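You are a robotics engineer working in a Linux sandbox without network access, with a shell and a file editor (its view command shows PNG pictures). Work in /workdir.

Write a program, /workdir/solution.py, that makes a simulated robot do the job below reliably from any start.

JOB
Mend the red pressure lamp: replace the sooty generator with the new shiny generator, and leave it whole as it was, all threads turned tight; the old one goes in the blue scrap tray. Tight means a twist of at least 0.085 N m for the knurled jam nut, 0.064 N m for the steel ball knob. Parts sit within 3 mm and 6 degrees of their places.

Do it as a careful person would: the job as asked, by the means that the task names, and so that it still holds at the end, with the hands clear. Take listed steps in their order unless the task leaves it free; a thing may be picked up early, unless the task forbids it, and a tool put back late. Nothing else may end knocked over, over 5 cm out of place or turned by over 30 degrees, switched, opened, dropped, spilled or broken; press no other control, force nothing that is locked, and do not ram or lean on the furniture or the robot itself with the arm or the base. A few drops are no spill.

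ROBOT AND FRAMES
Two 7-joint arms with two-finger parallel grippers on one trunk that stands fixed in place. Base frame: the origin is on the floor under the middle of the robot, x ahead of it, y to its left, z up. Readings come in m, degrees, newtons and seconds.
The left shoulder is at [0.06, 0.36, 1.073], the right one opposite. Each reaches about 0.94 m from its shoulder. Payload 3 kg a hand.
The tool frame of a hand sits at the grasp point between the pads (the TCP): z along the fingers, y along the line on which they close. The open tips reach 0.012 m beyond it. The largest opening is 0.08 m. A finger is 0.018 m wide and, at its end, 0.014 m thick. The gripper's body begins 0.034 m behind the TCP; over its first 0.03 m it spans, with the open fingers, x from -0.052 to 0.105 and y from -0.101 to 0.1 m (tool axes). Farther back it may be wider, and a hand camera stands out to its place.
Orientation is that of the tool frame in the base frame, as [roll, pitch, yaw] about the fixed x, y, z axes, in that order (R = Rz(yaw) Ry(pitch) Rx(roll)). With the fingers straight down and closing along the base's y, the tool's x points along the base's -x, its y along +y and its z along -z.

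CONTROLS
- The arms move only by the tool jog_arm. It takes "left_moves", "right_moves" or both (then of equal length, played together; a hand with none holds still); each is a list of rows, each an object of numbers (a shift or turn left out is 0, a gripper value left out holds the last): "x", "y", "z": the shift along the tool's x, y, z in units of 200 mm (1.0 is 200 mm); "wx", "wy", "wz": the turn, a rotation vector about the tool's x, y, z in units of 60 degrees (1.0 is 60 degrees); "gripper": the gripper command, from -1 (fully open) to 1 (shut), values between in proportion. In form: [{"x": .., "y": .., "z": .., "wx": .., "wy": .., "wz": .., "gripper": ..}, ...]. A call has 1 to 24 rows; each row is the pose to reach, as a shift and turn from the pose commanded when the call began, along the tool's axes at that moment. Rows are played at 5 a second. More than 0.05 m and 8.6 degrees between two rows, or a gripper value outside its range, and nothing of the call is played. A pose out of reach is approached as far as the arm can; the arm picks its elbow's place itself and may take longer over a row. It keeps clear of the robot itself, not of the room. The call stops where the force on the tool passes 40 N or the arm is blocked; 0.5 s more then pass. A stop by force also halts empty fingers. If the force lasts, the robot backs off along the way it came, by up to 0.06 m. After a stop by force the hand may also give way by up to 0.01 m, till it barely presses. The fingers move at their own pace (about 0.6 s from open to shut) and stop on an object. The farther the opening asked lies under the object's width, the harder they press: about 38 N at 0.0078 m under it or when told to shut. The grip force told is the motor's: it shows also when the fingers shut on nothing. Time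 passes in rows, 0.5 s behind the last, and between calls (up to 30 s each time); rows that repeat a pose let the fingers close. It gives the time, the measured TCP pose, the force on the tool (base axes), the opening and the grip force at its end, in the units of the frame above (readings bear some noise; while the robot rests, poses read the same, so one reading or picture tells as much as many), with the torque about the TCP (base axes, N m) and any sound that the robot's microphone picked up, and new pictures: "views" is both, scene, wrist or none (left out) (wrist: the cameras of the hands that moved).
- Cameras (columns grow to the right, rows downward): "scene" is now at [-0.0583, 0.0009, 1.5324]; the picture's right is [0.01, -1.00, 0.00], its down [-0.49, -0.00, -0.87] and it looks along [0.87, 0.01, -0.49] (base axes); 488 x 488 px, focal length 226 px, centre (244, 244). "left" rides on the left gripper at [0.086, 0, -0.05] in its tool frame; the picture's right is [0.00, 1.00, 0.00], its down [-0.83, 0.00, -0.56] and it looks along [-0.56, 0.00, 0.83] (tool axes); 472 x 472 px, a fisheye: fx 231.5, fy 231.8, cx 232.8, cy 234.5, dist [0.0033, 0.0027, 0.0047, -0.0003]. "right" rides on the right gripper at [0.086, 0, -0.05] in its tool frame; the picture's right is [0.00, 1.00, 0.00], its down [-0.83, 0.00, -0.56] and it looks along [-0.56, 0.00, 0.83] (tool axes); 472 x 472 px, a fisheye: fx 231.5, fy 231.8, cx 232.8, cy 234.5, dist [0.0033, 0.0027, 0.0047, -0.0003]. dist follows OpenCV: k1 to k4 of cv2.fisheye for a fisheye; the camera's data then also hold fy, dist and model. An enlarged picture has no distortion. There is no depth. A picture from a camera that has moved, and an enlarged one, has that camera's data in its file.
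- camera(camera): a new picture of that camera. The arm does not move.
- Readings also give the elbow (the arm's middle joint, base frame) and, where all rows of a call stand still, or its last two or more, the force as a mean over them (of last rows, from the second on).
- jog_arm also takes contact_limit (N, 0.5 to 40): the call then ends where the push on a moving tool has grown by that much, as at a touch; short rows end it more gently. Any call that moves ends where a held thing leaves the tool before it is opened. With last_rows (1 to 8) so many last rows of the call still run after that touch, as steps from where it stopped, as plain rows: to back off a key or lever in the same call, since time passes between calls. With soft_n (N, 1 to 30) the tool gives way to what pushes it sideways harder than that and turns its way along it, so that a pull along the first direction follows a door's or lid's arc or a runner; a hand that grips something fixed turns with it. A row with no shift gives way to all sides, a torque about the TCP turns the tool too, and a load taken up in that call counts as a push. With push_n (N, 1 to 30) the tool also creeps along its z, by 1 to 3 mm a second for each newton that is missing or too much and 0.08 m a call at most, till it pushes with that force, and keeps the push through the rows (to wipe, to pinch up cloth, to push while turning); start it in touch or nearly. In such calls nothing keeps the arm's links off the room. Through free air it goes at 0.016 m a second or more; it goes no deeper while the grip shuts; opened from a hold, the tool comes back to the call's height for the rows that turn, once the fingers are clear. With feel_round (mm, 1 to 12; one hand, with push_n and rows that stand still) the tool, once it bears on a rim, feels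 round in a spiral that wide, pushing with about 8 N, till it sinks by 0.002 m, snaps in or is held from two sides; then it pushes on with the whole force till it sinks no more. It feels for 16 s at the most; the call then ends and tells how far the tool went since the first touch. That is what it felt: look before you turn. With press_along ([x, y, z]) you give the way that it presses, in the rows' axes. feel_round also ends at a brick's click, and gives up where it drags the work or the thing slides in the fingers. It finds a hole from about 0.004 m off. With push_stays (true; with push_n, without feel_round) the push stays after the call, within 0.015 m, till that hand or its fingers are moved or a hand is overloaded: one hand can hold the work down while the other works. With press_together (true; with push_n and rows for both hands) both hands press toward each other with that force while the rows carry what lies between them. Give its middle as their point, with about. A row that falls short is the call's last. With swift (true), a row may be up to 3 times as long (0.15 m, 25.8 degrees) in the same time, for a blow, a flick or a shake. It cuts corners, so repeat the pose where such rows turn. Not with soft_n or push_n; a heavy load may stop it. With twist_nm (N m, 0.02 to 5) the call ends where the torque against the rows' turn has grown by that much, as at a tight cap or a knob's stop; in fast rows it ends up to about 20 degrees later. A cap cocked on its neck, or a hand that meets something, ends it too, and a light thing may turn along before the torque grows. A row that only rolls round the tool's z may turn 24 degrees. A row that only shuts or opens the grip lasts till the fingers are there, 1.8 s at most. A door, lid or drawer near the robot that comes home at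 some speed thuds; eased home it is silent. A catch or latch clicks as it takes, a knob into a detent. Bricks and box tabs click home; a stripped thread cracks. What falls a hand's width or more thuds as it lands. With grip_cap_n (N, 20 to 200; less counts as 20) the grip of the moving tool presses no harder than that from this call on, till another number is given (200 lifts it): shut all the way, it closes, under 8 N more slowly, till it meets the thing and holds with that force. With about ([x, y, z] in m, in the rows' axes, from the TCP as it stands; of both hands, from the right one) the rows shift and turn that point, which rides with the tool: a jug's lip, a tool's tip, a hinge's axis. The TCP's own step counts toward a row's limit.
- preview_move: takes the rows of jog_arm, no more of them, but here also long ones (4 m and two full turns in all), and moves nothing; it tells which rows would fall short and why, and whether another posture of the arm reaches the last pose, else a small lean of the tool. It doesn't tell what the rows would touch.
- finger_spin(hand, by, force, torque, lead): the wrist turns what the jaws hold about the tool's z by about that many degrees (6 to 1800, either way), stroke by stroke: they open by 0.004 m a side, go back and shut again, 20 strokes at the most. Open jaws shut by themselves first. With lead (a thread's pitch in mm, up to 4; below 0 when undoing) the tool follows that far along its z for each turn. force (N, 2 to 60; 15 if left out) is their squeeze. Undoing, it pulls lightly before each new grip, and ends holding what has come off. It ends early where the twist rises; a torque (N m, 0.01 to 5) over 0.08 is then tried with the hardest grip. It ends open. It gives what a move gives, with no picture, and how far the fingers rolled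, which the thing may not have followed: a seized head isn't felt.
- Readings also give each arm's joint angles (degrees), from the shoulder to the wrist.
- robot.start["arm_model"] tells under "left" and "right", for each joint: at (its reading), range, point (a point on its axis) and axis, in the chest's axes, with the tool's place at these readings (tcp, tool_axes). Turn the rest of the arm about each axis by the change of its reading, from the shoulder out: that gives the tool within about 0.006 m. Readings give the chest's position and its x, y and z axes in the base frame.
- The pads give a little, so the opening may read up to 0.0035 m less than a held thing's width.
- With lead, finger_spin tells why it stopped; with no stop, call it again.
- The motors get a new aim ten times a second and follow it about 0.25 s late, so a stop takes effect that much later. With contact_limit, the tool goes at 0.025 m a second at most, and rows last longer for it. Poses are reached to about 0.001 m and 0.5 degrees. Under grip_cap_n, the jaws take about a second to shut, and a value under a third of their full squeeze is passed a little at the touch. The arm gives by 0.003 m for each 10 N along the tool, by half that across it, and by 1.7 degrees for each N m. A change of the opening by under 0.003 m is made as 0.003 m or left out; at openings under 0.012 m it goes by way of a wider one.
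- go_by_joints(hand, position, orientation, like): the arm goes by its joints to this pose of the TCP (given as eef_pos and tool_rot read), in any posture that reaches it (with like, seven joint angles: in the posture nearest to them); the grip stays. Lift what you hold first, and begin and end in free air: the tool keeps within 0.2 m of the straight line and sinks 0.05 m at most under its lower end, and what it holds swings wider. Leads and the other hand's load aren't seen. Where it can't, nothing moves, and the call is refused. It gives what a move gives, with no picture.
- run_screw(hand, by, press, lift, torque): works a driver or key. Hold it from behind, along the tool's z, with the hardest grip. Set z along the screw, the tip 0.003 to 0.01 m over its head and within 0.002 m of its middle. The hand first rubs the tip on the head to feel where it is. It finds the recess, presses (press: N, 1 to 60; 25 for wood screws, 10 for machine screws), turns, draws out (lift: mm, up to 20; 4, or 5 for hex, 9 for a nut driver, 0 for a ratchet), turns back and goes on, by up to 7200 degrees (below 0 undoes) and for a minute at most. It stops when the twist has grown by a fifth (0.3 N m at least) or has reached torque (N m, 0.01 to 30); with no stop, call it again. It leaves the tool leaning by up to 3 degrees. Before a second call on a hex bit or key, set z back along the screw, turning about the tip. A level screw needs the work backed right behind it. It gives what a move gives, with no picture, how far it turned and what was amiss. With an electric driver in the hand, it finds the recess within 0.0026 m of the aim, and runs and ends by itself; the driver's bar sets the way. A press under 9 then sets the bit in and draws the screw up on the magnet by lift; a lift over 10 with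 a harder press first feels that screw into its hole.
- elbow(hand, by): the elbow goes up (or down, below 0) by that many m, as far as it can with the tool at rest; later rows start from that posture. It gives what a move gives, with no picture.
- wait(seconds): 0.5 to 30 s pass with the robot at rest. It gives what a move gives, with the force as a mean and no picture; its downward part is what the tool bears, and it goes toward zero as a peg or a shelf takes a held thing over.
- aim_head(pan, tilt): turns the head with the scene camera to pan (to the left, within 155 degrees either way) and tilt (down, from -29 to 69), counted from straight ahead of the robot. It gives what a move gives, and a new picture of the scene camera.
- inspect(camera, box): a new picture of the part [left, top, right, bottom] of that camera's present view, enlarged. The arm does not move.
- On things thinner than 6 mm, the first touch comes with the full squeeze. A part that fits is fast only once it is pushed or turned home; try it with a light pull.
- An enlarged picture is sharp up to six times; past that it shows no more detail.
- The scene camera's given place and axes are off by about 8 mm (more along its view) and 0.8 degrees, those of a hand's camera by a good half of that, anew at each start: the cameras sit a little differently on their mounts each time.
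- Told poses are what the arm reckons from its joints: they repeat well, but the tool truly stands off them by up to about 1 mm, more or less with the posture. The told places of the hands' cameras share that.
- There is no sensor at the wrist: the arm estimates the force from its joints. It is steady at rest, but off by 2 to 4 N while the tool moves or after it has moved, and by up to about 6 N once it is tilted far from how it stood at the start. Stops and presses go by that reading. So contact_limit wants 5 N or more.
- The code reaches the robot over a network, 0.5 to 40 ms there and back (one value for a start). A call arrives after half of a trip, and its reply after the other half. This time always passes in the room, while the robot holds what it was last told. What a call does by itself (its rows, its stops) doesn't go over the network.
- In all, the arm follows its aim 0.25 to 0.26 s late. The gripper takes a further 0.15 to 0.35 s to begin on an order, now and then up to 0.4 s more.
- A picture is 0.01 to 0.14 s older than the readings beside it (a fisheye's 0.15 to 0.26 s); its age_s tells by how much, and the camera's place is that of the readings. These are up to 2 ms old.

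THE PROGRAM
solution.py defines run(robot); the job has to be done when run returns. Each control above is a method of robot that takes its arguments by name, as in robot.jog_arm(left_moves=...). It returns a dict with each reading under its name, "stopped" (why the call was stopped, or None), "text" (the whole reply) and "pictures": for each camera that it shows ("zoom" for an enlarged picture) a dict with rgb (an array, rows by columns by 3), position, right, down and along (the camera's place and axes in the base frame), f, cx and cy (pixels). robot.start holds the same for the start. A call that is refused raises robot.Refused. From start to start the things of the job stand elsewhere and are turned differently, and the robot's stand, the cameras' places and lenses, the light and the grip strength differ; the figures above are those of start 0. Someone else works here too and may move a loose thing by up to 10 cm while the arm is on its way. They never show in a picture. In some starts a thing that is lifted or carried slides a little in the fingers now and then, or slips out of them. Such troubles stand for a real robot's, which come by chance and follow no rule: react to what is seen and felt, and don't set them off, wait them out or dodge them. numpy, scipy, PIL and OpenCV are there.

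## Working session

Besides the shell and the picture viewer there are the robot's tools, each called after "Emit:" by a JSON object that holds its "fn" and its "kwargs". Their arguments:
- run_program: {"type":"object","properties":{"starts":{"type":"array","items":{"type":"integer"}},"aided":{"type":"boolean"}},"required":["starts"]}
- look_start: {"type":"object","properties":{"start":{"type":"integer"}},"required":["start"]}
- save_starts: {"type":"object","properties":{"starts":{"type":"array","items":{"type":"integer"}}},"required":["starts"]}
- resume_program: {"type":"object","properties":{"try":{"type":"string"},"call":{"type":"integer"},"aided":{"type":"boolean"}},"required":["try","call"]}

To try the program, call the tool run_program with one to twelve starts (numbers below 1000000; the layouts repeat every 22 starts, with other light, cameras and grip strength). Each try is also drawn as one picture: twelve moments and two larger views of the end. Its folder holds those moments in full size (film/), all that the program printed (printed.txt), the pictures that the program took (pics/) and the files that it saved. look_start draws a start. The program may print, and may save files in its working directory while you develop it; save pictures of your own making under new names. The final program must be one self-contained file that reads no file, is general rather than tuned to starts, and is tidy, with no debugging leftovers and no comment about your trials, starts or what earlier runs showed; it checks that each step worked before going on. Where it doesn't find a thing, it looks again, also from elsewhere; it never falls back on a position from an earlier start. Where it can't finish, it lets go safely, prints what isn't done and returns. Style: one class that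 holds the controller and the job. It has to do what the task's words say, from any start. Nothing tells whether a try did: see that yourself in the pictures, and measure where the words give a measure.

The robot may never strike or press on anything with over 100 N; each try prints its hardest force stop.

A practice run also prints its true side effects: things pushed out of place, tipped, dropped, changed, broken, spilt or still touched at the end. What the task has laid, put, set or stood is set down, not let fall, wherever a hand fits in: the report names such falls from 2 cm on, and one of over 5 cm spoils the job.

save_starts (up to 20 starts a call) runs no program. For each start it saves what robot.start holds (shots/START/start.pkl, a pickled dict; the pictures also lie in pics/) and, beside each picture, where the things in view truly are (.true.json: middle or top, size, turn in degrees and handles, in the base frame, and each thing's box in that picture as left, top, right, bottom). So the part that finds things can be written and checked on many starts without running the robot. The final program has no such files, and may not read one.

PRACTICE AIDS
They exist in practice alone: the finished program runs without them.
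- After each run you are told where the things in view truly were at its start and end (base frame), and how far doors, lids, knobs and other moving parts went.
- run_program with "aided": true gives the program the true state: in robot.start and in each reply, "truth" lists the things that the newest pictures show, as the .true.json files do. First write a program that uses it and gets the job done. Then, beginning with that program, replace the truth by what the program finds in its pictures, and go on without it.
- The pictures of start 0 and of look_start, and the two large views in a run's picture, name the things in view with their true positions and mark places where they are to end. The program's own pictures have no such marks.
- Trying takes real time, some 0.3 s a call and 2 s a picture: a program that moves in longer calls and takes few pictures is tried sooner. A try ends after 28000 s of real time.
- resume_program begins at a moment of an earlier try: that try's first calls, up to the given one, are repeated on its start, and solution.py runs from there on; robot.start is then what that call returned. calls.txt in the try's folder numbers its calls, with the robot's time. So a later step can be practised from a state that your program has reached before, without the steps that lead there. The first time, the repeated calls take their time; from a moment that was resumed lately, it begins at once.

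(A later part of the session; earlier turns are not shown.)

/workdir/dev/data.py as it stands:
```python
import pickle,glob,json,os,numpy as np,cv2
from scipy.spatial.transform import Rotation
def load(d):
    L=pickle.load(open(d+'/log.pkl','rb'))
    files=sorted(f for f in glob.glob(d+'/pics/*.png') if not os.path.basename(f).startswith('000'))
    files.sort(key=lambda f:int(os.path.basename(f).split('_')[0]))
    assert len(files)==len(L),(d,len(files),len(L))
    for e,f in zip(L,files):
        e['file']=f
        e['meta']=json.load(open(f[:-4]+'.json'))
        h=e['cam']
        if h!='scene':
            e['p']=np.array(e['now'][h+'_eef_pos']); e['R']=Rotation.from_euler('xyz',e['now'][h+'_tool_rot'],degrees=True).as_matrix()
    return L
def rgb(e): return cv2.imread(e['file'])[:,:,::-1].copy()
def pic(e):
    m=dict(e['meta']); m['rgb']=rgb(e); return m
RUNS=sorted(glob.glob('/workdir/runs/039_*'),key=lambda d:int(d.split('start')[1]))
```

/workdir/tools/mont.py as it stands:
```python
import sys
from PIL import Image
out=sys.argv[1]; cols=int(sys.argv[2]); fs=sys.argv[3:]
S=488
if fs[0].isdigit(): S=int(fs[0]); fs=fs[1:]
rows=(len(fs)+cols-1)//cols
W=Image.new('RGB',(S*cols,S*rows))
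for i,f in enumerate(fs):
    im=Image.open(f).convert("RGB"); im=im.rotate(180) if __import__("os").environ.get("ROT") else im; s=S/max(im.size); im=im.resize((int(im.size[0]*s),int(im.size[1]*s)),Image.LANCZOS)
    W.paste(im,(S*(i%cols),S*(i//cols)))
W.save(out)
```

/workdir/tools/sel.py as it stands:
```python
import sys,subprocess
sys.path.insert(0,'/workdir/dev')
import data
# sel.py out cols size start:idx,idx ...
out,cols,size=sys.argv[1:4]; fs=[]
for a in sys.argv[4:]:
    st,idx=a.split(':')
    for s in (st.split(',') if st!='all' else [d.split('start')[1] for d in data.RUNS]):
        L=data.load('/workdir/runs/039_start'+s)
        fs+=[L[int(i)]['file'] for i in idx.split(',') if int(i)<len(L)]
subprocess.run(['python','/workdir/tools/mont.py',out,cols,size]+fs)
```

```bash
cd /workdir; cd dev; python -c "
import data,numpy as np
for d in data.RUNS:
    L=data.load(d); e=L[0]; m=e['meta']
    print(d[-7:],np.round(e['R'].T@(np.array(m['position'])-e['p']),4),np.round(e['R'].T@m['along'],3),m['f'],m['cx'],m['cy'],m['dist'], L[0]['T']['steel ball knob']['centre'])
T=data.load(data.RUNS[1])[-1]['T']
for k,v in T.items(): print(k,{a:b for a,b in v.items() if a in('centre','size','yaw','foot_top_z','top')})
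"; cd ..; python tools/mont.py pics/m1.png 2 700 runs/039_start1/film/05*.png runs/039_start6/film/11*.png; ls runs/039_start1/film
```

```text
_start0 [ 0.0857 -0.0002 -0.0499] [-0.562 -0.001  0.827] 231.5 232.8 234.5 [0.0033, 0.0027, 0.0047, -0.0003] [0.755, 0.16, 1.103]
_start1 [ 0.0867  0.0002 -0.0499] [-0.563  0.001  0.826] 231.5 232.8 234.5 [0.0033, 0.0027, 0.0047, -0.0003] [0.755, 0.21, 1.103]
_start3 [ 0.0868  0.0002 -0.05  ] [-0.563  0.     0.827] 231.5 232.8 234.5 [0.0033, 0.0027, 0.0047, -0.0003] [0.705, 0.01, 1.103]
_start4 [ 0.0866  0.0004 -0.05  ] [-0.564  0.     0.826] 231.5 232.8 234.5 [0.0033, 0.0027, 0.0047, -0.0003] [0.655, 0.11, 1.103]
_start5 [ 0.0867  0.0007 -0.0501] [-0.563 -0.     0.826] 231.5 232.8 234.5 [0.0033, 0.0027, 0.0047, -0.0003] [0.755, 0.16, 1.103]
_start6 [ 0.0869  0.0006 -0.0499] [-0.564 -0.001  0.826] 231.5 232.8 234.5 [0.0033, 0.0027, 0.0047, -0.0003] [0.655, 0.06, 1.103]
_start8 [ 0.0867  0.0003 -0.0501] [-0.562  0.002  0.827] 231.5 232.8 234.5 [0.0033, 0.0027, 0.0047, -0.0003] [0.655, 0.01, 1.103]
_start9 [ 0.0857 -0.0005 -0.0494] [-0.562  0.002  0.827] 231.5 232.8 234.5 [0.0033, 0.0027, 0.0047, -0.0003] [0.755, 0.16, 1.103]
start10 [ 0.0859  0.0004 -0.0493] [-0.562  0.001  0.827] 231.5 232.8 234.5 [0.0033, 0.0027, 0.0047, -0.0003] [0.705, 0.16, 1.103]
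start11 [ 0.0859 -0.0004 -0.0499] [-0.563 -0.     0.826] 231.5 232.8 234.5 [0.0033, 0.0027, 0.0047, -0.0003] [0.755, 0.16, 1.103]
start12 [ 0.0866  0.0009 -0.0499] [-0.562  0.     0.827] 231.5 232.8 234.5 [0.0033, 0.0027, 0.0047, -0.0003] [0.755, 0.16, 1.103]
start14 [ 0.0868 -0.0001 -0.0501] [-0.563  0.001  0.827] 231.5 232.8 234.5 [0.0033, 0.0027, 0.0047, -0.0003] [0.705, 0.06, 1.103]
shiny generator {'centre': [0.731, 0.199, 0.989], 'size': [0.01, 0.01, 0.082], 'yaw': -85.0, 'foot_top_z': [0.948, 1.03]}
preheater cup {'centre': [0.73, 0.198, 0.984], 'size': [0.026, 0.025, 0.013], 'yaw': -97.0, 'foot_top_z': [0.978, 0.991]}
dusty glass globe {'centre': [0.757, 0.205, 0.995], 'size': [0.098, 0.098, 0.1], 'yaw': -72.0, 'foot_top_z': [0.945, 1.045]}
red enamel hood {'centre': [0.758, 0.205, 1.064], 'size': [0.131, 0.131, 0.053], 'yaw': -77.0, 'foot_top_z': [1.038, 1.091]}
knurled jam nut {'centre': [0.731, 0.199, 0.963], 'size': [0.021, 0.021, 0.03], 'yaw': 105.0, 'foot_top_z': [0.948, 0.978]}
tarnished burner {'centre': [0.744, 0.202, 1.024], 'size': [0.075, 0.046, 0.158], 'yaw': -77.0, 'foot_top_z': [0.945, 1.103]}
steel ball knob {'centre': [0.741, 0.339, 0.843], 'size': [0.025, 0.025, 0.023], 'yaw': 178.0, 'foot_top_z': [0.832, 0.855]}
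scrap {'top': [0.783, 0.054, 0.836], 'size': [0.119, 0.084], 'yaw': 91.0}
red lamp fount {'centre': [0.756, 0.205, 0.896], 'size': [0.14, 0.141, 0.124], 'yaw': -77.0, 'foot_top_z': [0.834, 0.958]}
filler cap {'centre': [0.963, 0.247, 0.968], 'size': [0.022, 0.022, 0.018], 'yaw': -90.0, 'foot_top_z': [0.959, 0.977]}
looped generator tube {'centre': [1.03, 0.246, 1.069], 'size': [0.011, 0.03, 0.1], 'yaw': -90.0, 'foot_top_z': [1.019, 1.119]}
lantern mantle {'centre': [1.051, 0.23, 1.088], 'size': [0.026, 0.02, 0.037], 'yaw': -90.0, 'foot_top_z': [1.069, 1.107]}
repair board {'centre': [0.755, 0.21, 0.833], 'size': [0.56, 0.22, 0.026], 'yaw': -90.0, 'foot_top_z': [0.82, 0.846]}
lantern bail {'centre': [1.07, 0.208, 1.003]}
blue scrap tray {'centre': [0.783, 0.054, 0.843], 'size': [0.125, 0.09, 0.022], 'yaw': 91.0, 'foot_top_z': [0.832, 0.854]}
left mantle holder {'centre': [1.051, 0.272, 1.112]}
generator jam nut {'centre': [1.042, 0.243, 1.023]}
right mantle holder {'centre': [1.051, 0.229, 1.112]}
fuel valve wheel {'centre': [1.054, 0.173, 0.989]}
pressure lantern {'centre': [1.04, 0.25, 1.052], 'size': [0.151, 0.171, 0.334], 'yaw': -90.0, 'foot_top_z': [0.885, 1.219]}
plywood work stand {'centre': [1.05, 0.231, 0.852], 'size': [0.34, 0.26, 0.065], 'yaw': -84.0, 'foot_top_z': [0.82, 0.885]}
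hard foam pad {'centre': [1.08, 0.472, 0.84], 'size': [0.165, 0.19, 0.04], 'yaw': -90.0, 'foot_top_z': [0.82, 0.86]}
lamp repair leaflet {'centre': [0.762, 0.746, 0.953], 'size': [0.42, 0.193, 0.265], 'yaw': -88.0, 'foot_top_z': [0.82, 1.085]}
sooty generator {'centre': [0.784, 0.048, 0.84], 'size': [0.01, 0.01, 0.082], 'yaw': 7.0, 'foot_top_z': [0.832, 0.849]}
brass hand pump {'centre': [0.93, -0.08, 0.83], 'size': [0.02, 0.024, 0.12], 'yaw': 90.0, 'foot_top_z': [0.82, 0.84]}
pump plunger {'centre': [0.93, -0.15, 0.83]}
long gas lighter {'centre': [0.986, -0.183, 0.829], 'size': [0.226, 0.027, 0.019], 'yaw': -90.0, 'foot_top_z': [0.82, 0.839]}
00_0s.png
01_25s.png
02_43s.png
03_241s.png
04_284s.png
05_357s.png
06_417s.png
07_517s.png
08_607s.png
09_750s.png
10_876s.png
11_989s.png
```

View /workdir/pics/m1.png

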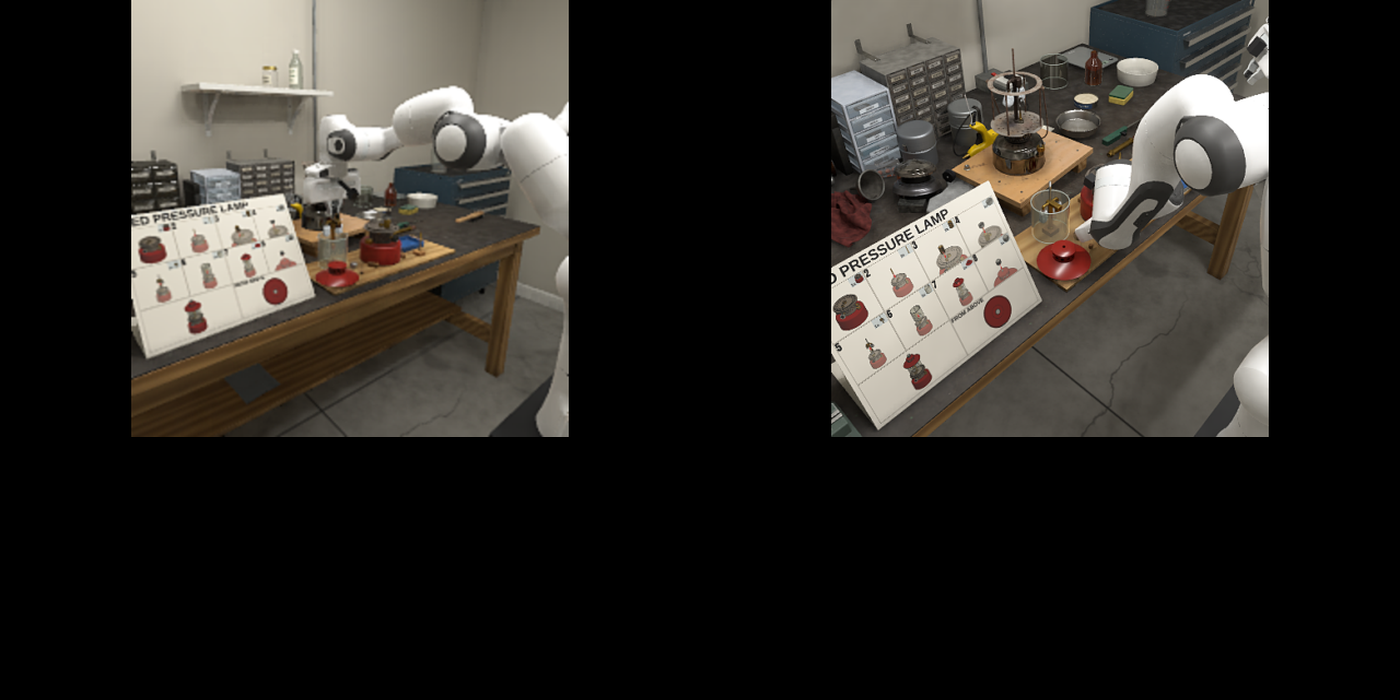

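```bash
cd /workdir; cd dev; python -c "
import data,numpy as np
np.set_printoptions(precision=2,suppress=True,linewidth=200)
for d in data.RUNS[:6]:
    L=[e for e in data.load(d) if e['cam']=='left' and e['kind']=='inspect']
    o=np.array([e['R'].T@(np.array(e['meta']['position'])-e['p']) for e in L])*1000
    a=np.array([e['R'].T@np.array(e['meta']['along']) for e in L])
    print(d[-7:],o.mean(0),o.std(0),a.mean(0)*1000,a.std(0)*1000)
    if d.endswith('start1'): print(np.round(o[:30].T-[[86],[0],[-50]],1))
"; cd ..; python - <<'E'
import json,glob
for s in range(20):
    for f in glob.glob('shots/%d/pics/*.true.json'%s):
        t=json.load(open(f)); t=t if isinstance(t,list) else t.get('things',t)
        d={x['name']:x for x in t}
        if 'lamp repair leaflet' in d and 'repair board' in d:
            print(s,d['repair board']['centre'],d['lamp repair leaflet']['centre'],d['lamp repair leaflet']['yaw'], round(d['lamp repair leaflet']['centre'][1]-d['repair board']['centre'][1]-.21,3), round(d['lamp repair leaflet']['centre'][0]-d['repair board']['centre'][0],3)); break
E
```

```text
_start0 [ 85.96   0.14 -49.91] [0.23 0.29 0.17] [-562.42   -0.53  826.87] [0.46 0.92 0.32]
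_start1 [ 86.21  -0.02 -50.02] [0.44 0.51 0.16] [-562.54    0.55  826.77] [0.93 0.81 0.63]
[[-0.4  0.6  0.7  0.6 -0.5  0.  -0.1 -0.   0.   0.4  0.3  0.6  1.   0.7  0.7  0.7 -0.  -0.3 -0.2 -0.5  0.9  0.4  0.6  0.2  0.7  0.4  0.4  0.6  0.3 -0.2]
 [ 0.4  0.3  0.6 -0.4 -0.9 -0.5 -0.3 -0.3 -0.4  0.6 -0.6 -0.5  0.1 -0.3 -0.1  0.1 -0.8 -0.5 -0.5 -0.6  0.8  0.2  0.8  0.6  0.5  0.2  0.5  0.2  0.3 -0.7]
 [ 0.3 -0.   0.1 -0.2 -0.4 -0.1  0.1 -0.  -0.  -0.1  0.2  0.   0.2  0.1 -0.2  0.3 -0.3 -0.1 -0.1 -0.1  0.  -0.1 -0.1  0.   0.2  0.1  0.2 -0.1  0.2 -0. ]]
_start3 [ 86.28  -0.08 -49.95] [0.57 0.52 0.26] [-562.39   -0.04  826.89] [0.46 0.52 0.31]
_start4 [ 86.28  -0.01 -49.86] [0.5  0.57 0.23] [-562.46    0.12  826.85] [0.65 0.68 0.45]
_start5 [ 86.25   0.09 -49.85] [0.43 0.56 0.16] [-562.31    0.11  826.94] [0.87 0.77 0.6 ]
_start6 [ 86.21  -0.07 -50.07] [0.5  0.47 0.24] [-562.48    0.19  826.83] [0.93 1.27 0.63]
```

```bash
cd /workdir; cd dev; python -c "
import data,numpy as np
np.set_printoptions(precision=2,suppress=True,linewidth=220)
for d in data.RUNS[:4]:
    L=[e for e in data.load(d) if e['cam']=='left' and e['kind']=='inspect']
    o=np.array([(np.array(e['meta']['position'])-e['p']-e['R']@[.086,0,-.05]) for e in L])*1000
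    print(d[-7:],o.mean(0),o.std(0))
    print(np.round(o[:30].T,1))
    print(np.round(1000*np.array([e['now']['chest position'] for e in L[:30]]).T[:2],1))
"
```

```text
_start0 [ 0.33 -0.04 -0.04] [0.14 0.2  0.14]
[[ 0.5  0.2  0.1  0.2  0.2  0.3  0.5  0.5  0.5  0.3  0.4  0.6  0.3  0.5  0.3  0.5  0.3  0.2  0.5  0.3  0.2  0.2  0.4  0.2  0.4  0.2  0.1  0.4  0.5  0.4]
 [-0.2  0.  -0.3  0.3 -0.2 -0.1  0.1 -0.  -0.  -0.2  0.1 -0.   0.4  0.1  0.  -0.1 -0.3 -0.1 -0.3 -0.  -0.1  0.1 -0.  -0.2 -0.1  0.1  0.2 -0.1 -0.7 -0.2]
 [-0.   0.2  0.   0.1 -0.2 -0.1 -0.  -0.  -0.  -0.2 -0.2  0.1  0.   0.1 -0.2 -0.1 -0.1 -0.1  0.   0.   0.2 -0.  -0.1  0.2  0.   0.  -0.1 -0.2  0.4 -0.1]]
[[ 0.   0.   0.   0.   0.   0.   0.   0.   0.   0.   0.   0.   0.   0.   0.   0.   0.   0.   0.   0.   0.   0.   0.   0.   0.   0.   0.   0.   0.   0. ]
 [-0.2 -0.2 -0.2 -0.2 -0.2 -0.2 -0.2 -0.2 -0.2 -0.2 -0.2 -0.2 -0.2 -0.2 -0.2 -0.2 -0.2 -0.2 -0.2 -0.2 -0.2 -0.2 -0.2 -0.2 -0.2 -0.2 -0.2 -0.2 -0.2 -0.2]]
_start1 [-0.49  0.42 -0.05] [0.16 0.21 0.17]
[[-0.3 -0.6 -0.7 -0.4 -0.6 -0.5 -0.2 -0.2 -0.2 -0.4 -0.6 -0.5 -0.7 -0.6 -0.3 -0.1 -0.7 -0.5 -0.4 -0.7 -0.9 -0.4 -0.6 -0.2 -0.7 -0.4 -0.4 -0.6 -0.3 -0.5]
 [ 0.5  0.3  0.6  0.6  0.9  0.2  0.2  0.2  0.3  0.6  0.3  0.6  0.8  0.5  0.7  0.7  0.4  0.3  0.3  0.3  0.8  0.2  0.7  0.6  0.5  0.2  0.5  0.2  0.3  0.5]
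 [-0.2 -0.2 -0.1  0.2 -0.1  0.1 -0.1  0.   0.   0.1 -0.2  0.  -0.2 -0.1  0.2 -0.3  0.2 -0.1 -0.1 -0.3  0.   0.1  0.1 -0.  -0.1 -0.  -0.2  0.1 -0.2 -0.1]]
[[-0.  -0.  -0.  -0.  -0.  -0.  -0.  -0.  -0.  -0.  -0.  -0.  -0.  -0.  -0.  -0.  -0.  -0.  -0.  -0.  -0.  -0.  -0.  -0.  -0.  -0.  -0.  -0.  -0.  -0. ]
 [-0.1 -0.1 -0.1 -0.1 -0.1 -0.1 -0.1 -0.1 -0.1 -0.1 -0.1 -0.1 -0.1 -0.1 -0.1 -0.1 -0.1 -0.1 -0.1 -0.1 -0.1 -0.1 -0.1 -0.1 -0.1 -0.1 -0.1 -0.1 -0.1 -0.1]]
_start3 [-0.67  0.43 -0.17] [0.15 0.18 0.16]
[[-0.5 -0.9 -0.7 -0.7 -0.6 -0.5 -0.5 -0.5 -0.6 -0.9 -0.4 -0.6 -0.6 -0.3 -0.7 -0.9 -0.6 -0.6 -0.6 -0.6 -0.8 -0.9 -0.7 -0.5 -0.9 -0.9 -0.6 -0.6 -0.7 -0.7]
 [ 0.4  0.5  0.4  0.6  0.3  0.2  0.2  0.2  0.4  0.4  0.4  0.5  0.3  1.   0.7  0.6  0.2  0.4  0.3  0.3  0.4  0.5  0.4  0.5  0.3  0.5  0.8  0.7  0.5  0.2]
 [ 0.  -0.2  0.  -0.   0.1 -0.  -0.2 -0.3 -0.4 -0.3 -0.2 -0.1 -0.3 -0.1 -0.3 -0.2 -0.2 -0.4 -0.2 -0.3 -0.  -0.1 -0.4 -0.3 -0.1  0.1 -0.2 -0.3 -0.2  0.1]]
[[ 0.1  0.1  0.1  0.1  0.1  0.1  0.1  0.1  0.1  0.1  0.1  0.1  0.1  0.1  0.1  0.1  0.1  0.1  0.1  0.1  0.1  0.1  0.1  0.1  0.1  0.1  0.1  0.1  0.1  0.1]
 [-0.  -0.  -0.  -0.  -0.  -0.  -0.  -0.  -0.  -0.  -0.  -0.  -0.  -0.  -0.  -0.  -0.  -0.  -0.  -0.  -0.  -0.  -0.  -0.  -0.  -0.  -0.  -0.  -0.  -0. ]]
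_start4 [-0.51  0.57 -0.21] [0.19 0.19 0.15]
[[-0.2 -0.8 -0.7 -0.2 -0.5 -0.6 -0.3 -0.2 -0.2 -0.8 -0.5 -0.4 -0.7 -0.1 -0.8 -0.5 -0.6 -0.8 -0.7 -0.6 -0.2 -0.4 -0.7 -0.6 -0.6 -0.6 -0.7 -0.6 -0.6 -0.5]
 [ 0.2  0.9  0.4  0.7  0.5  0.6  0.5  0.5  0.5  0.6  0.9  0.7  0.9  1.   0.7  0.6  0.4  0.6  0.6  0.4  0.5  0.6  1.   0.7  0.7  0.3  0.4  0.4  0.5  0.4]
 [-0.3 -0.3 -0.2 -0.2 -0.2 -0.  -0.2 -0.2 -0.2 -0.4 -0.3 -0.2 -0.4 -0.3 -0.4 -0.3 -0.3 -0.3 -0.2 -0.3 -0.  -0.2 -0.2 -0.4 -0.1 -0.3 -0.2 -0.6  0.  -0. ]]
[[0.1 0.1 0.1 0.1 0.1 0.1 0.1 0.1 0.1 0.1 0.1 0.1 0.1 0.1 0.1 0.1 0.1 0.1 0.1 0.1 0.1 0.1 0.1 0.1 0.1 0.1 0.1 0.1 0.1 0.1]
 [0.  0.  0.  0.  0.  0.  0.  0.  0.  0.  0.  0.  0.  0.  0.  0.  0.  0.  0.  0.  0.  0.  0.  0.  0.  0.  0.  0.  0.  0. ]]
```

```bash
cd /workdir; cat > dev/vis.py <<'E'
import cv2
import numpy as np
from scipy.spatial.transform import Rotation

UP = np.array([0., 0., 1.])
CAMERA_PLACE = np.array([.086, 0, -.05])
CAMERA_AXES = np.array([[0, 1, 0], [-.82687, 0, -.5624], [-.5624, 0, .82687]])


def rotations(vectors):
    return Rotation.from_rotvec(vectors, degrees=True).as_matrix()


def edge_maps(rgb):
    image = cv2.GaussianBlur(np.log(rgb.astype(np.float32) + 25), (0, 0), 1.)
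    dx, dy = (cv2.Sobel(image, cv2.CV_32F, *order, scale=.125) for order in ((1, 0), (0, 1)))
    xx, xy, yy = (dx * dx).sum(2), (dx * dy).sum(2), (dy * dy).sum(2)
    return image, np.dstack([xx - yy, 2 * xy]) / (xx + yy + .04 ** 2)[..., None]


def sample(image, pixels):
    pixels = pixels.astype(np.float32)
    return cv2.remap(image, pixels, None, cv2.INTER_LINEAR, borderMode=cv2.BORDER_REPLICATE)


def make_view(picture, p, opening):
    told = np.array([picture[k] for k in ('right', 'down', 'along')])
    R = Rotation.from_matrix(told.T @ CAMERA_AXES).as_matrix()
    image, edges = edge_maps(picture['rgb'])
    return dict(p=p, R=R, opening=opening, rgb=picture['rgb'], image=image, edges=edges, f=picture['f'],
                centre=np.array([picture['cx'], picture['cy']]))


def camera(view, mounts):
    """mounts (B,6): shift in m and turn in degrees, tool axes -> eye (B,3), axes (B,3,3)"""
    eye = view['p'] + (CAMERA_PLACE + mounts[..., :3]) @ view['R'].T
    return eye, CAMERA_AXES @ np.swapaxes(view['R'] @ rotations(mounts[..., 3:]), -1, -2)


def project(view, mount, P):
    eye, axes = camera(view, mount)
    v = (np.asarray(P) - eye) @ axes.T
    return v[..., :2] / v[..., 2:] * view['f'] + view['centre']
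E
cat > dev/ba1.py <<'E'
import data,vis,numpy as np,cv2,pickle
from scipy.optimize import least_squares
np.set_printoptions(precision=2,suppress=True,linewidth=200)
def V(e): return vis.make_view(data.pic(e),e['p'],e['now'][e['cam']+'_opening'])
def ring(c,r,n=120):
    a=np.arange(n)*2*np.pi/n
    return c+r*np.c_[np.cos(a),np.sin(a),0*a]
def normals(u):
    t=np.roll(u,-1,0)-np.roll(u,1,0); t/=np.linalg.norm(t,axis=1)[:,None]
    return np.c_[t[:,1],-t[:,0]]
def red(v):
    im=cv2.GaussianBlur(v['rgb'].astype(np.float32),(0,0),.8)
    return im
out={}
for d in data.RUNS:
    L=data.load(d); views=[V(e) for e in L if e['tag']=='calib']
    c0=np.array([*L[1]['T']['steel ball knob']['centre'][:2],1.046])
    x=np.r_[np.zeros(6),c0,.0655]
    for w in (40,25,12,6,3,3):
        obs=[]
        for v in views:
            u=vis.project(v,x[:6],ring(x[6:9],x[9])); n=normals(u)
            s=np.arange(-w,w+.1,.5)
            pr=vis.sample(red(v),u[:,None]+n[:,None]*s[:,None])
            if w>6:
                rr=(pr[...,0]-pr[...,1])/(pr[...,0]+10); g=np.abs(np.gradient(np.clip(rr,.35,.65),axis=1))
            else: g=np.linalg.norm(np.gradient(pr,axis=1),axis=2)
            k=np.clip(g.argmax(1),1,len(s)-2); i=np.arange(len(u))
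            a,b,c=g[i,k-1],g[i,k],g[i,k+1]
            o=s[k]+.5*np.clip(.5*(a-c)/(a-2*b+c-1e-9),-1,1)
            obs.append((u+n*o[:,None],n,b>(.02 if w>6 else 3)))
        def res(x):
            r=[(((vis.project(v,x[:6],ring(x[6:9],x[9]))-q)*n).sum(1))[ok] for v,(q,n,ok) in zip(views,obs)]
            return np.r_[np.concatenate(r),x[:3]/.005*.3,x[3:6]/.5*.3]
        s=least_squares(res,x,loss='cauchy',f_scale=max(.5,w/8),x_scale=[.001]*3+[.3]*3+[.001]*4); x=s.x
    print(d[-7:],x[:3]*1000,x[3:6],(x[6:9]-c0)*1000,'r %.2f'%(x[9]*1000),'med %.2f'%np.median(np.abs(s.fun)))
    out[d]=x
pickle.dump(out,open('ba1.pkl','wb'))
E
cd dev; time python ba1.py
```

```text
_start0 [ 1.59 -1.65  9.44] [-0.08 -0.27 -0.03] [-0.16 -0.1   1.19] r 65.19 med 0.33
_start1 [-0.54  4.78 -4.55] [-0.12 -0.01 -0.29] [ 0.14 -0.15  0.89] r 65.47 med 0.18
_start3 [-1.91  0.99  8.59] [-0.09 -0.37  0.34] [ 0.17 -0.07  0.77] r 65.48 med 0.17
_start4 [-5.17  3.09  4.  ] [-0.22  0.08  0.2 ] [-0.1  -0.11  1.03] r 65.37 med 0.25
_start5 [2.71 1.02 4.15] [-0.1  -0.22 -0.25] [ 0.13 -0.03  0.94] r 65.48 med 0.15
_start6 [3.04 2.67 1.63] [-0.27  0.65  0.32] [ 0.11 -0.04  1.03] r 65.44 med 0.27
_start8 [-7.4   1.37  3.7 ] [-0.41 -0.07 -0.5 ] [-0.66 -1.48  0.66] r 65.54 med 0.23
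_start9 [ 2.91  1.48 -0.77] [-0.18 -0.46  0.17] [0.06 0.26 1.43] r 65.31 med 0.21
start10 [-6.42  4.13  6.94] [ 0.12  0.17 -0.24] [-0.29 -1.25  1.59] r 65.67 med 0.22
start11 [-4.57  4.21  6.43] [-0.36  0.14  0.1 ] [0.14 0.09 0.66] r 65.51 med 0.20
start12 [-2.29 -1.06  0.77] [ 0.02 -0.13  0.12] [-0.4  -0.93  1.41] r 65.47 med 0.19
start14 [-0.54 -3.38 -4.88] [-0.2   0.02  0.05] [0.2  0.19 1.89] r 65.43 med 0.21
real	0m5.072s
user	0m4.680s
sys	0m0.267s
```

```bash
cd /workdir; python tools/sel.py pics/m1.png 2 944 1:16,17
```

```text
(no output)
```

View /workdir/pics/m1.png

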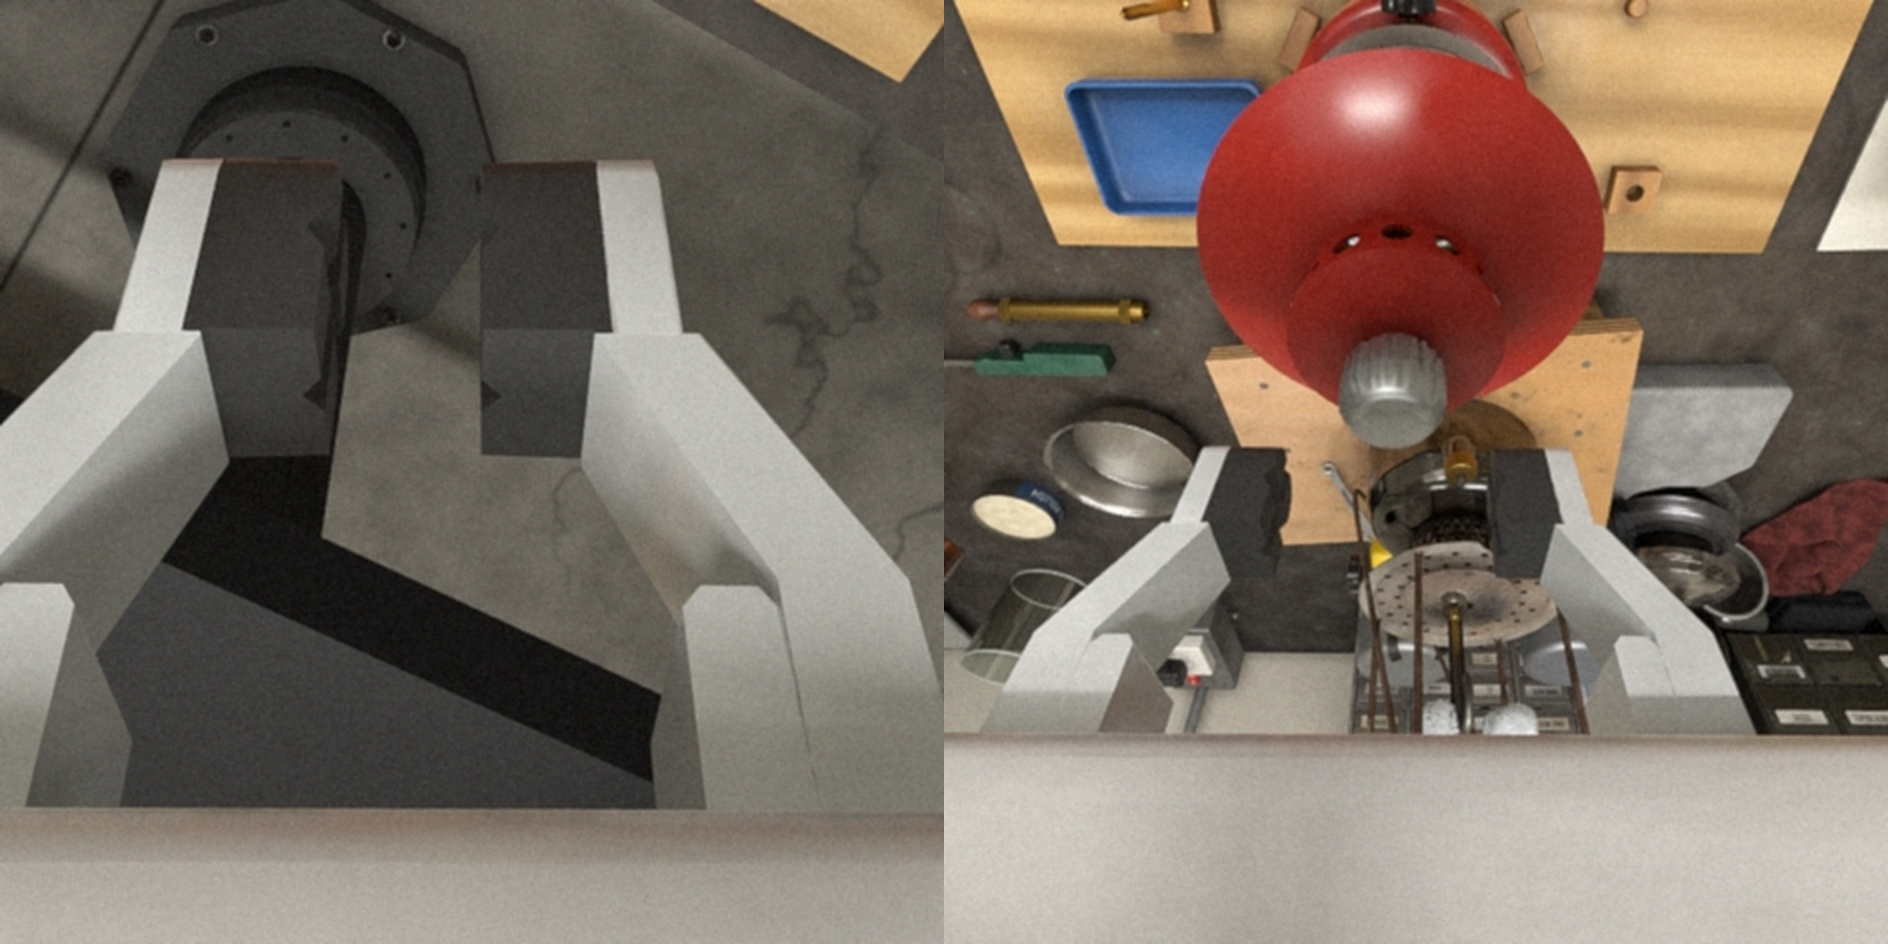

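```bash
cd /workdir/dev; cat > chk1.py <<'E'
import data,vis,numpy as np,cv2,pickle
np.set_printoptions(precision=2,suppress=True,linewidth=200)
M=pickle.load(open('ba1.pkl','rb'))
def V(e): return vis.make_view(data.pic(e),e['p'],e['now'][e['cam']+'_opening'])
tiles=[]
for d in data.RUNS:
    L=data.load(d); e=L[16]; v=V(e); m=M[d][:6]
    ys=np.arange(-30,30,.1)/1000; zs=np.arange(16,-20,-.1)/1000
    Y,Z=np.meshgrid(ys,zs); P=np.dstack([0*Y+.009,Y,Z])@v['R'].T+v['p']
    im=vis.sample(v['rgb'],vis.project(v,m,P)); tiles.append(im)
    g=im.astype(float).mean(2)
    row=g[(zs<.008)&(zs>-.004)].mean(0); gr=np.gradient(row)
    def pk(gr,x,lo,hi,sg):
        k=(x>lo)&(x<hi); w=np.clip(sg*gr[k]-.5*(sg*gr[k]).max(),0,9e9); return (w*x[k]).sum()/w.sum()*1000
    l=pk(gr,ys,-.018,-.012,-1); r=pk(gr,ys,.012,.018,1)
    col=g[:,(np.abs(ys)>.0165)&(np.abs(ys)<.0185)].mean(1)
    print(d[-7:],'open %.1f'%(v['opening']*1000),'mid %.2f width %.2f'%((l+r)/2,r-l-v['opening']*1000),'tip z %.2f'%pk(np.gradient(col),zs,.008,.016,1))
cv2.imwrite('../pics/m1.png',np.vstack([np.hstack(tiles[i:i+3]) for i in (0,3)])[:,:,::-1])
E
python chk1.py
```

```text
_start0 open 11.7 mid 0.08 width 18.47 tip z 9.74
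_start1 open 12.3 mid -0.49 width 18.50 tip z 9.07
_start3 open 12.0 mid -0.04 width 18.78 tip z 10.08
_start4 open 11.7 mid 0.05 width 18.67 tip z 9.44
_start5 open 11.9 mid 0.15 width 18.73 tip z 9.85
_start6 open 12.1 mid 0.39 width 18.58 tip z 9.13
_start8 open 11.8 mid -0.44 width 18.83 tip z 9.64
_start9 open 12.0 mid 0.10 width 18.51 tip z 9.55
start10 open 12.2 mid -0.26 width 19.00 tip z 9.53
start11 open 11.8 mid -0.34 width 18.92 tip z 9.97
start12 open 12.5 mid -0.01 width 18.63 tip z 9.16
start14 open 12.1 mid -0.17 width 18.71 tip z 9.30
```

```bash
cd /workdir/dev; cat > vis.py <<'E'
import cv2
import numpy as np
from scipy.spatial.transform import Rotation

UP = np.array([0., 0., 1.])
CAMERA_PLACE = np.array([.086, 0, -.05])
CAMERA_AXES = np.array([[0, 1, 0], [-.82687, 0, -.5624], [-.5624, 0, .82687]])
# Convex pieces of one finger in mm: half width, inner and outer face (from the pad's face), place along the tool.
FINGER = [[(9, 0, 14, 11), (9, 0, 15, -9)], [(10, 8, 16, -9), (11, 16, 28, -25), (11, 10, 28, -36)]]


def rotations(vectors):
    return Rotation.from_rotvec(vectors, degrees=True).as_matrix()


def sample(image, pixels):
    return cv2.remap(image, pixels.astype(np.float32), None, cv2.INTER_LINEAR)


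def make_view(picture, tcp, opening):
    told = np.array([picture[k] for k in ('right', 'down', 'along')])
    image = cv2.GaussianBlur(np.log(picture['rgb'].astype(np.float32) + 25), (0, 0), 1.)
    dx, dy = (cv2.Sobel(image, cv2.CV_32F, *order, scale=.125) for order in ((1, 0), (0, 1)))
    xx, xy, yy = (dx * dx).sum(2), (dx * dy).sum(2), (dy * dy).sum(2)
    return dict(tcp=tcp, tool=Rotation.from_matrix(told.T @ CAMERA_AXES).as_matrix(), opening=opening, rgb=picture['rgb'],
                image=image, edges=np.dstack([xx - yy, 2 * xy]) / (xx + yy + .03 ** 2)[..., None],
                f=picture['f'], centre=np.array([picture['cx'], picture['cy']]))


def camera(view, mount):
    eye = view['tcp'] + (CAMERA_PLACE + mount[..., :3]) @ view['tool'].T
    return eye, CAMERA_AXES @ np.swapaxes(view['tool'] @ rotations(mount[..., 3:]), -1, -2)


def project(view, mount, points):
    eye, axes = camera(view, mount)
    v = (np.asarray(points) - eye) @ axes.T
    return v[..., :2] / v[..., 2:] * view['f'] + view['centre']


def unmasked(view, mount):
    """1 where the picture shows the room, 0 where it shows the hand."""
    free = np.ones(view['rgb'].shape[:2], np.float32)
    half = view['opening'] * 500
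    pieces = [[(sx * x, sy * (half + y), z) for x, *ys, z in piece for y in ys for sx in (-1, 1)]
              for piece in FINGER for sy in (-1, 1)]
    pieces.append([(x, y, z) for x, z in ((22, -33), (32, -70)) for y in (-60, 60)])
    for piece in pieces:
        corners = project(view, mount, np.array(piece) / 1000 @ view['tool'].T + view['tcp'])
        cv2.fillConvexPoly(free, cv2.convexHull(np.clip(corners, -9e3, 9e3).astype(np.int32)), 0)
    return cv2.erode(free, np.ones((5, 5)))


def outline(shape, eye):
    """Points on a shape's edges, their directions and whether they show, for eyes (B, 3) in the shape's frame."""
    points, tangents = [], []
    azimuth, distance = np.arctan2(eye[:, 1:2], eye[:, :1]), np.hypot(eye[:, :1], eye[:, 1:2])
    for r, z in np.reshape(shape.get('rings', []), (-1, 2)) / 1000:
        count = int(np.clip(r * 2000, 14, 56))
        a = azimuth + (np.arange(count) + .5) * 2 * np.pi / count
        points.append(np.dstack([r * np.cos(a), r * np.sin(a), z + 0 * a]))
        tangents.append(np.dstack([-np.sin(a), np.cos(a), 0 * a]))
    for r, low, high in np.reshape(shape.get('walls', []), (-1, 3)) / 1000:
        z = np.linspace(low, high, int(np.clip((high - low) * 400, 4, 14)))
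        for side in (-1, 1):
            a = azimuth + side * np.arccos(np.minimum(r / (distance + 1e-9), 1)) + 0 * z
            points.append(np.dstack([r * np.cos(a), r * np.sin(a), z + 0 * a]))
            tangents.append(np.broadcast_to(UP, points[-1].shape))
    for a, b in np.reshape(shape.get('lines', []), (-1, 2, 3)) / 1000:
        line = np.linspace(a, b, int(np.clip(np.linalg.norm(b - a) * 300, 4, 14)))
        points.append(np.broadcast_to(line, (len(eye), *line.shape)))
        tangents.append(np.broadcast_to((b - a) / np.linalg.norm(b - a), points[-1].shape))
    points, tangents = np.concatenate(points, 1), np.concatenate(tangents, 1)
    shows = np.ones(points.shape[:2], bool)
    ray = eye[:, None] - points
    for x, y, r, low, high in np.reshape(shape.get('solids', []), (-1, 5)) / 1000:
        start = points[..., :2] - (x, y)
        first, last = (np.clip((z - points[..., 2]) / (ray[..., 2] + 1e-9), 0, 1) for z in (low, high - .0003))
        t = np.clip(-(start * ray[..., :2]).sum(2) / ((ray[..., :2] ** 2).sum(2) + 1e-12), first, last)
        shows &= (last <= first) | (np.linalg.norm(start + t[..., None] * ray[..., :2], axis=2) > r - .0003)
    return points, tangents, shows


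def drawn(view, shape, states):
    """Pixels, normals and weights of a shape's edges for states (B, 12): place, turn, camera mount."""
    eye, axes = camera(view, states[:, 6:])
    turn = rotations(states[:, 3:6])
    eye, axes = np.einsum('bji,bj->bi', turn, eye - states[:, :3]), np.swapaxes(axes @ turn, 1, 2)
    points, tangents, shows = outline(shape, eye)
    v, t = (points - eye[:, None]) @ axes, tangents @ axes
    depth = np.maximum(v[..., 2:], .005)
    along = t[..., :2] - v[..., :2] / depth * t[..., 2:]
    normals = along[..., ::-1] * (1, -1) / (np.linalg.norm(along, axis=2, keepdims=True) + 1e-9)
    pixels = v[..., :2] / depth * view['f'] + view['centre']
    return pixels, normals, shows * sample(view['free'], pixels), shows


def support(view, shape, states, blur=0.):
    """How well the picture's edges follow the shape: about 0 by chance, 1 at the very best."""
    edges = cv2.GaussianBlur(view['edges'], (0, 0), blur) if blur else view['edges']
    scores = []
    for some in np.array_split(states, len(states) // 2000 + 1):
        pixels, n, weights, shows = drawn(view, shape, some)
        e = sample(edges, pixels)
        match = e[..., 0] * (n[..., 0] ** 2 - n[..., 1] ** 2) + e[..., 1] * 2 * n[..., 0] * n[..., 1]
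        scores.append((match * weights).sum(1) / np.maximum(weights.sum(1), .4 * shows.sum(1) + 1))
    return np.concatenate(scores)


def nearest_edges(view, pixels, normals, reach):
    """For each point the way along its normal to the likeliest edge, and how clear that edge is."""
    steps = np.arange(-2 * reach - 2, 2 * reach + 2.1, .5)
    across = pixels[:, None] + normals[:, None] * steps[:, None]
    slope = np.linalg.norm(np.gradient(sample(view['image'], across), axis=1), axis=2) * 2
    a, b, c = slope[:, :-2], slope[:, 1:-1], slope[:, 2:]
    clear = (b > a) * (b >= c) * b ** 2 / (b ** 2 + .03 ** 2)
    best = (clear * np.sqrt(b) * np.exp(-.5 * (steps[1:-1] / reach) ** 2)).argmax(1)
    a, b, c, clear = (v[np.arange(len(best)), best] for v in (a, b, c, clear))
    return steps[best + 1] + .25 * (a - c) / np.minimum(a - 2 * b + c, -1e-9), clear


def refine(views, shape, state, guess, spread, reaches):
    """Robust least squares that draws the shape's edges onto those of the pictures."""
    free = np.flatnonzero(spread)
    unit = np.eye(12)[free] * spread
    for reach in reaches:
        rows, gaps, weights = [], [], []
        for view in views:
            pixels, normals, weight, _ = drawn(view, shape, np.vstack([state, state + unit * 1e-3]))
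            gap, clear = nearest_edges(view, pixels[0], normals[0], reach)
            rows.append(((pixels[1:] - pixels[0]) * normals[0]).sum(2).T * 1e3)
            gaps.append(gap)
            weights.append(weight[0] * clear)
        rows, gaps, weights = np.vstack(rows), np.concatenate(gaps), np.concatenate(weights)
        step, off = np.zeros(len(free)), (guess - state)[free] / spread[free]
        for scale in (reach, reach / 2, reach / 2):
            w = .3 * weights / (1 + ((gaps - rows @ step) / scale) ** 2) ** 2
            step = np.linalg.solve((rows.T * w) @ rows + 4 * np.eye(len(free)), (rows.T * w) @ gaps + 4 * off)
        state = state + step @ unit
    return state


def locate(view, shape, guess, spread, budget=12000, keep=6):
    """The state within guess +- spread that best explains the picture, and its support."""
    free = np.flatnonzero(spread)
    unit = np.eye(12)[free] * spread
    pixels, normals, _, shows = drawn(view, shape, np.vstack([guess, guess + unit * 1e-3]))
    travel = np.sqrt(((((pixels[1:] - pixels[0]) * normals[0]).sum(2) * 1e3)[:, shows[0]] ** 2).mean(1))
    pitch = 2.
    while np.prod(2 * np.round(travel / pitch) + 1) > budget:
        pitch *= 1.05
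    counts = np.round(travel / pitch).astype(int)
    cells = np.indices(2 * counts + 1).reshape(len(free), -1).T - counts
    states = guess + cells / np.maximum(counts, 1) @ unit
    scores = support(view, shape, states, pitch / 2)
    found = []
    for _ in range(min(keep, len(states))):
        best = scores.argmax()
        found.append(refine([view], shape, states[best], guess, spread, (pitch + 1, 2.5, 2, 1.5, 1.5)))
        scores[np.abs(cells - cells[best]).max(1) <= 2] = -1
    scores = support(view, shape, np.array(found))
    return found[scores.argmax()], scores.max()
E
cat > ev.py <<'E'
import data,vis,numpy as np,cv2,pickle,time
np.set_printoptions(precision=2,suppress=True,linewidth=200)
M={d:x[:6] for d,x in pickle.load(open('/workdir/dev/ba1.pkl','rb')).items()}
LOG={d:data.load(d) for d in data.RUNS}
def V(e,m):
    v=vis.make_view(data.pic(e),e['p'],e['now'][e['cam']+'_opening']); v['free']=vis.unmasked(v,m); return v
def foot(e,name):
    t=[t for t in e['truth'] if t['name']==name]; t=t[0] if t else e['T'][name]
    p=np.array([*t['centre'][:2],t['foot_top_z'][0]]); yaw=t['yaw']+90
    if 'burner' in name: p+=.0127*np.array([np.cos(np.radians(yaw)),np.sin(np.radians(yaw)),0])
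    if 'fount' in name: p[2]=.832
    return p,(yaw+180)%360-180
def overlay(v,shape,state,scale=2,txt='',crop=True,size=472):
    im=cv2.resize(v['rgb'],None,fx=scale,fy=scale,interpolation=cv2.INTER_CUBIC)[:,:,::-1].copy()
    px,n,w,sh=vis.drawn(v,shape,state[None])
    q=(px[0]+.5)*scale-.5
    if crop and (w[0]>.5).any():
        s=q[w[0]>.5]; c=(s.max(0)+s.min(0))/2; h=max((s.max(0)-s.min(0)).max()/2*1.3,40)
    else: c=np.array([236,236])*scale; h=236*scale
    k=size/2/h
    A=np.array([[k,0,size/2-k*c[0]],[0,k,size/2-k*c[1]]]); im=cv2.warpAffine(im,A,(size,size),flags=cv2.INTER_CUBIC if k>1 else cv2.INTER_AREA)
    for p,a,b in zip(q*k+A[:,2],w[0],sh[0]):
        if b: cv2.circle(im,tuple(np.round(np.clip(p,-999,999)*8).astype(int).tolist()),10,(0,255,0) if a>.5 else (255,0,255),-1,cv2.LINE_AA,3)
    cv2.putText(im,txt,(4,16),0,.55,(255,255,0),1,cv2.LINE_AA)
    return im
def sheet(ims,cols=4,out='/workdir/pics/m1.png'):
    ims=list(ims)
    while len(ims)%cols: ims.append(ims[0]*0)
    cv2.imwrite(out,np.vstack([np.hstack(ims[i:i+cols]) for i in range(0,len(ims),cols)]))
E
cat > rz.py <<'E'
# edge support over (r,z) of rings about a part's true axis, mean over pictures
from ev import *
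import sys
def rzmap(name,idxs,rmax,z0,z1,runs,step=.2):
    rs=np.arange(1,rmax,step); zs=np.arange(z1,z0,-step); acc=0;cnt=0
    for d in runs:
        for i in idxs:
            e=LOG[d][i]; v=V(e,M[d]); c,_=foot(e,name)
            a=np.arange(40)*2*np.pi/40; R,Z=np.meshgrid(rs/1000,zs/1000); s=0;w=0
            for t in a:
                P=c+np.dstack([R*np.cos(t),R*np.sin(t),Z]); u=vis.project(v,M[d],P); u2=vis.project(v,M[d],P+1e-4*np.array([-np.sin(t),np.cos(t),0]))
                n=(u2-u)[...,::-1]*(1,-1); n/=np.linalg.norm(n,axis=2,keepdims=True)+1e-12
                ee=vis.sample(v['edges'],u); f=vis.sample(v['free'],u)
                s=s+f*(ee[...,0]*(n[...,0]**2-n[...,1]**2)+2*ee[...,1]*n[...,0]*n[...,1]); w=w+f
            acc=acc+s;cnt=cnt+w
    return rs,zs,acc/(cnt+1)
if __name__=='__main__':
    runs=[d for d in data.RUNS if d.split('start')[1] in ('0','3','4','5','9','11','14')]
    from scipy.ndimage import maximum_filter
    for name,idxs,rmax,z0,z1 in [('red lamp fount',[28,33,37,38,42,52,53,61],66,105,130),('preheater cup',[34,35,63,62],15,-2,16),('knurled jam nut',[38,40,56,58],12,-2,33),('steel ball knob',[9,11,13,17,7,82],14,-2,26),('dusty glass globe',[23,24,25,72,74],52,-3,104),('red enamel hood',[20,77,21,79,9,11,3],68,3,56)]:
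        rs,zs,m=rzmap(name,idxs,rmax,z0,z1,runs,.2 if rmax<20 else .3)
        pk=(m==maximum_filter(m,7))&(m>.12); o=sorted(zip(m[pk],*np.nonzero(pk)),reverse=True)[:12]
        print(name,' '.join('(%.1f,%.1f):%.2f'%(rs[j],zs[i],s) for s,i,j in o))
E
time python rz.py
```

```text
red lamp fount (51.4,120.7):0.83 (49.6,114.4):0.77 (59.5,113.8):0.70 (8.5,123.4):0.60 (7.6,125.2):0.59 (9.7,118.6):0.51 (58.3,105.1):0.50 (6.4,112.0):0.42 (36.4,115.6):0.37 (54.4,129.1):0.32 (38.5,130.0):0.26 (41.8,115.3):0.25
preheater cup (12.2,13.0):0.64 (3.8,12.2):0.60 (5.0,12.2):0.55 (12.6,1.6):0.32 (8.0,9.8):0.22 (3.6,1.0):0.19 (3.8,7.0):0.15 (5.0,7.0):0.15 (1.4,9.2):0.15 (9.0,-1.8):0.14 (14.6,5.0):0.12
knurled jam nut (3.6,29.8):0.75 (9.4,29.6):0.70 (10.6,13.0):0.33 (11.4,7.8):0.32 (8.2,17.4):0.26
steel ball knob (9.4,21.2):0.73 (8.4,22.6):0.71 (10.4,3.4):0.55 (11.8,18.6):0.54 (9.2,8.6):0.53 (12.2,5.8):0.52 (8.8,14.2):0.48 (12.4,14.8):0.45 (12.4,2.2):0.44 (2.0,13.0):0.20
dusty glass globe (46.6,98.9):0.92 (48.7,99.5):0.92 (46.9,101.6):0.87 (48.7,96.2):0.84 (46.6,1.4):0.70 (48.7,1.7):0.69 (48.4,-2.8):0.68 (47.2,6.2):0.67 (42.7,16.4):0.55 (37.3,26.0):0.37 (50.2,10.7):0.37 (49.0,14.0):0.36
red enamel hood (65.2,9.5):0.79 (28.9,48.2):0.67 (4.3,53.0):0.45 (9.4,55.1):0.31 (10.6,54.2):0.31 (20.2,12.5):0.29 (12.4,53.0):0.29 (27.1,25.7):0.28 (25.3,22.1):0.27 (24.4,20.3):0.27 (15.4,18.5):0.27 (13.6,34.7):0.27
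real	0m30.987s
user	0m30.636s
sys	0m0.244s
```

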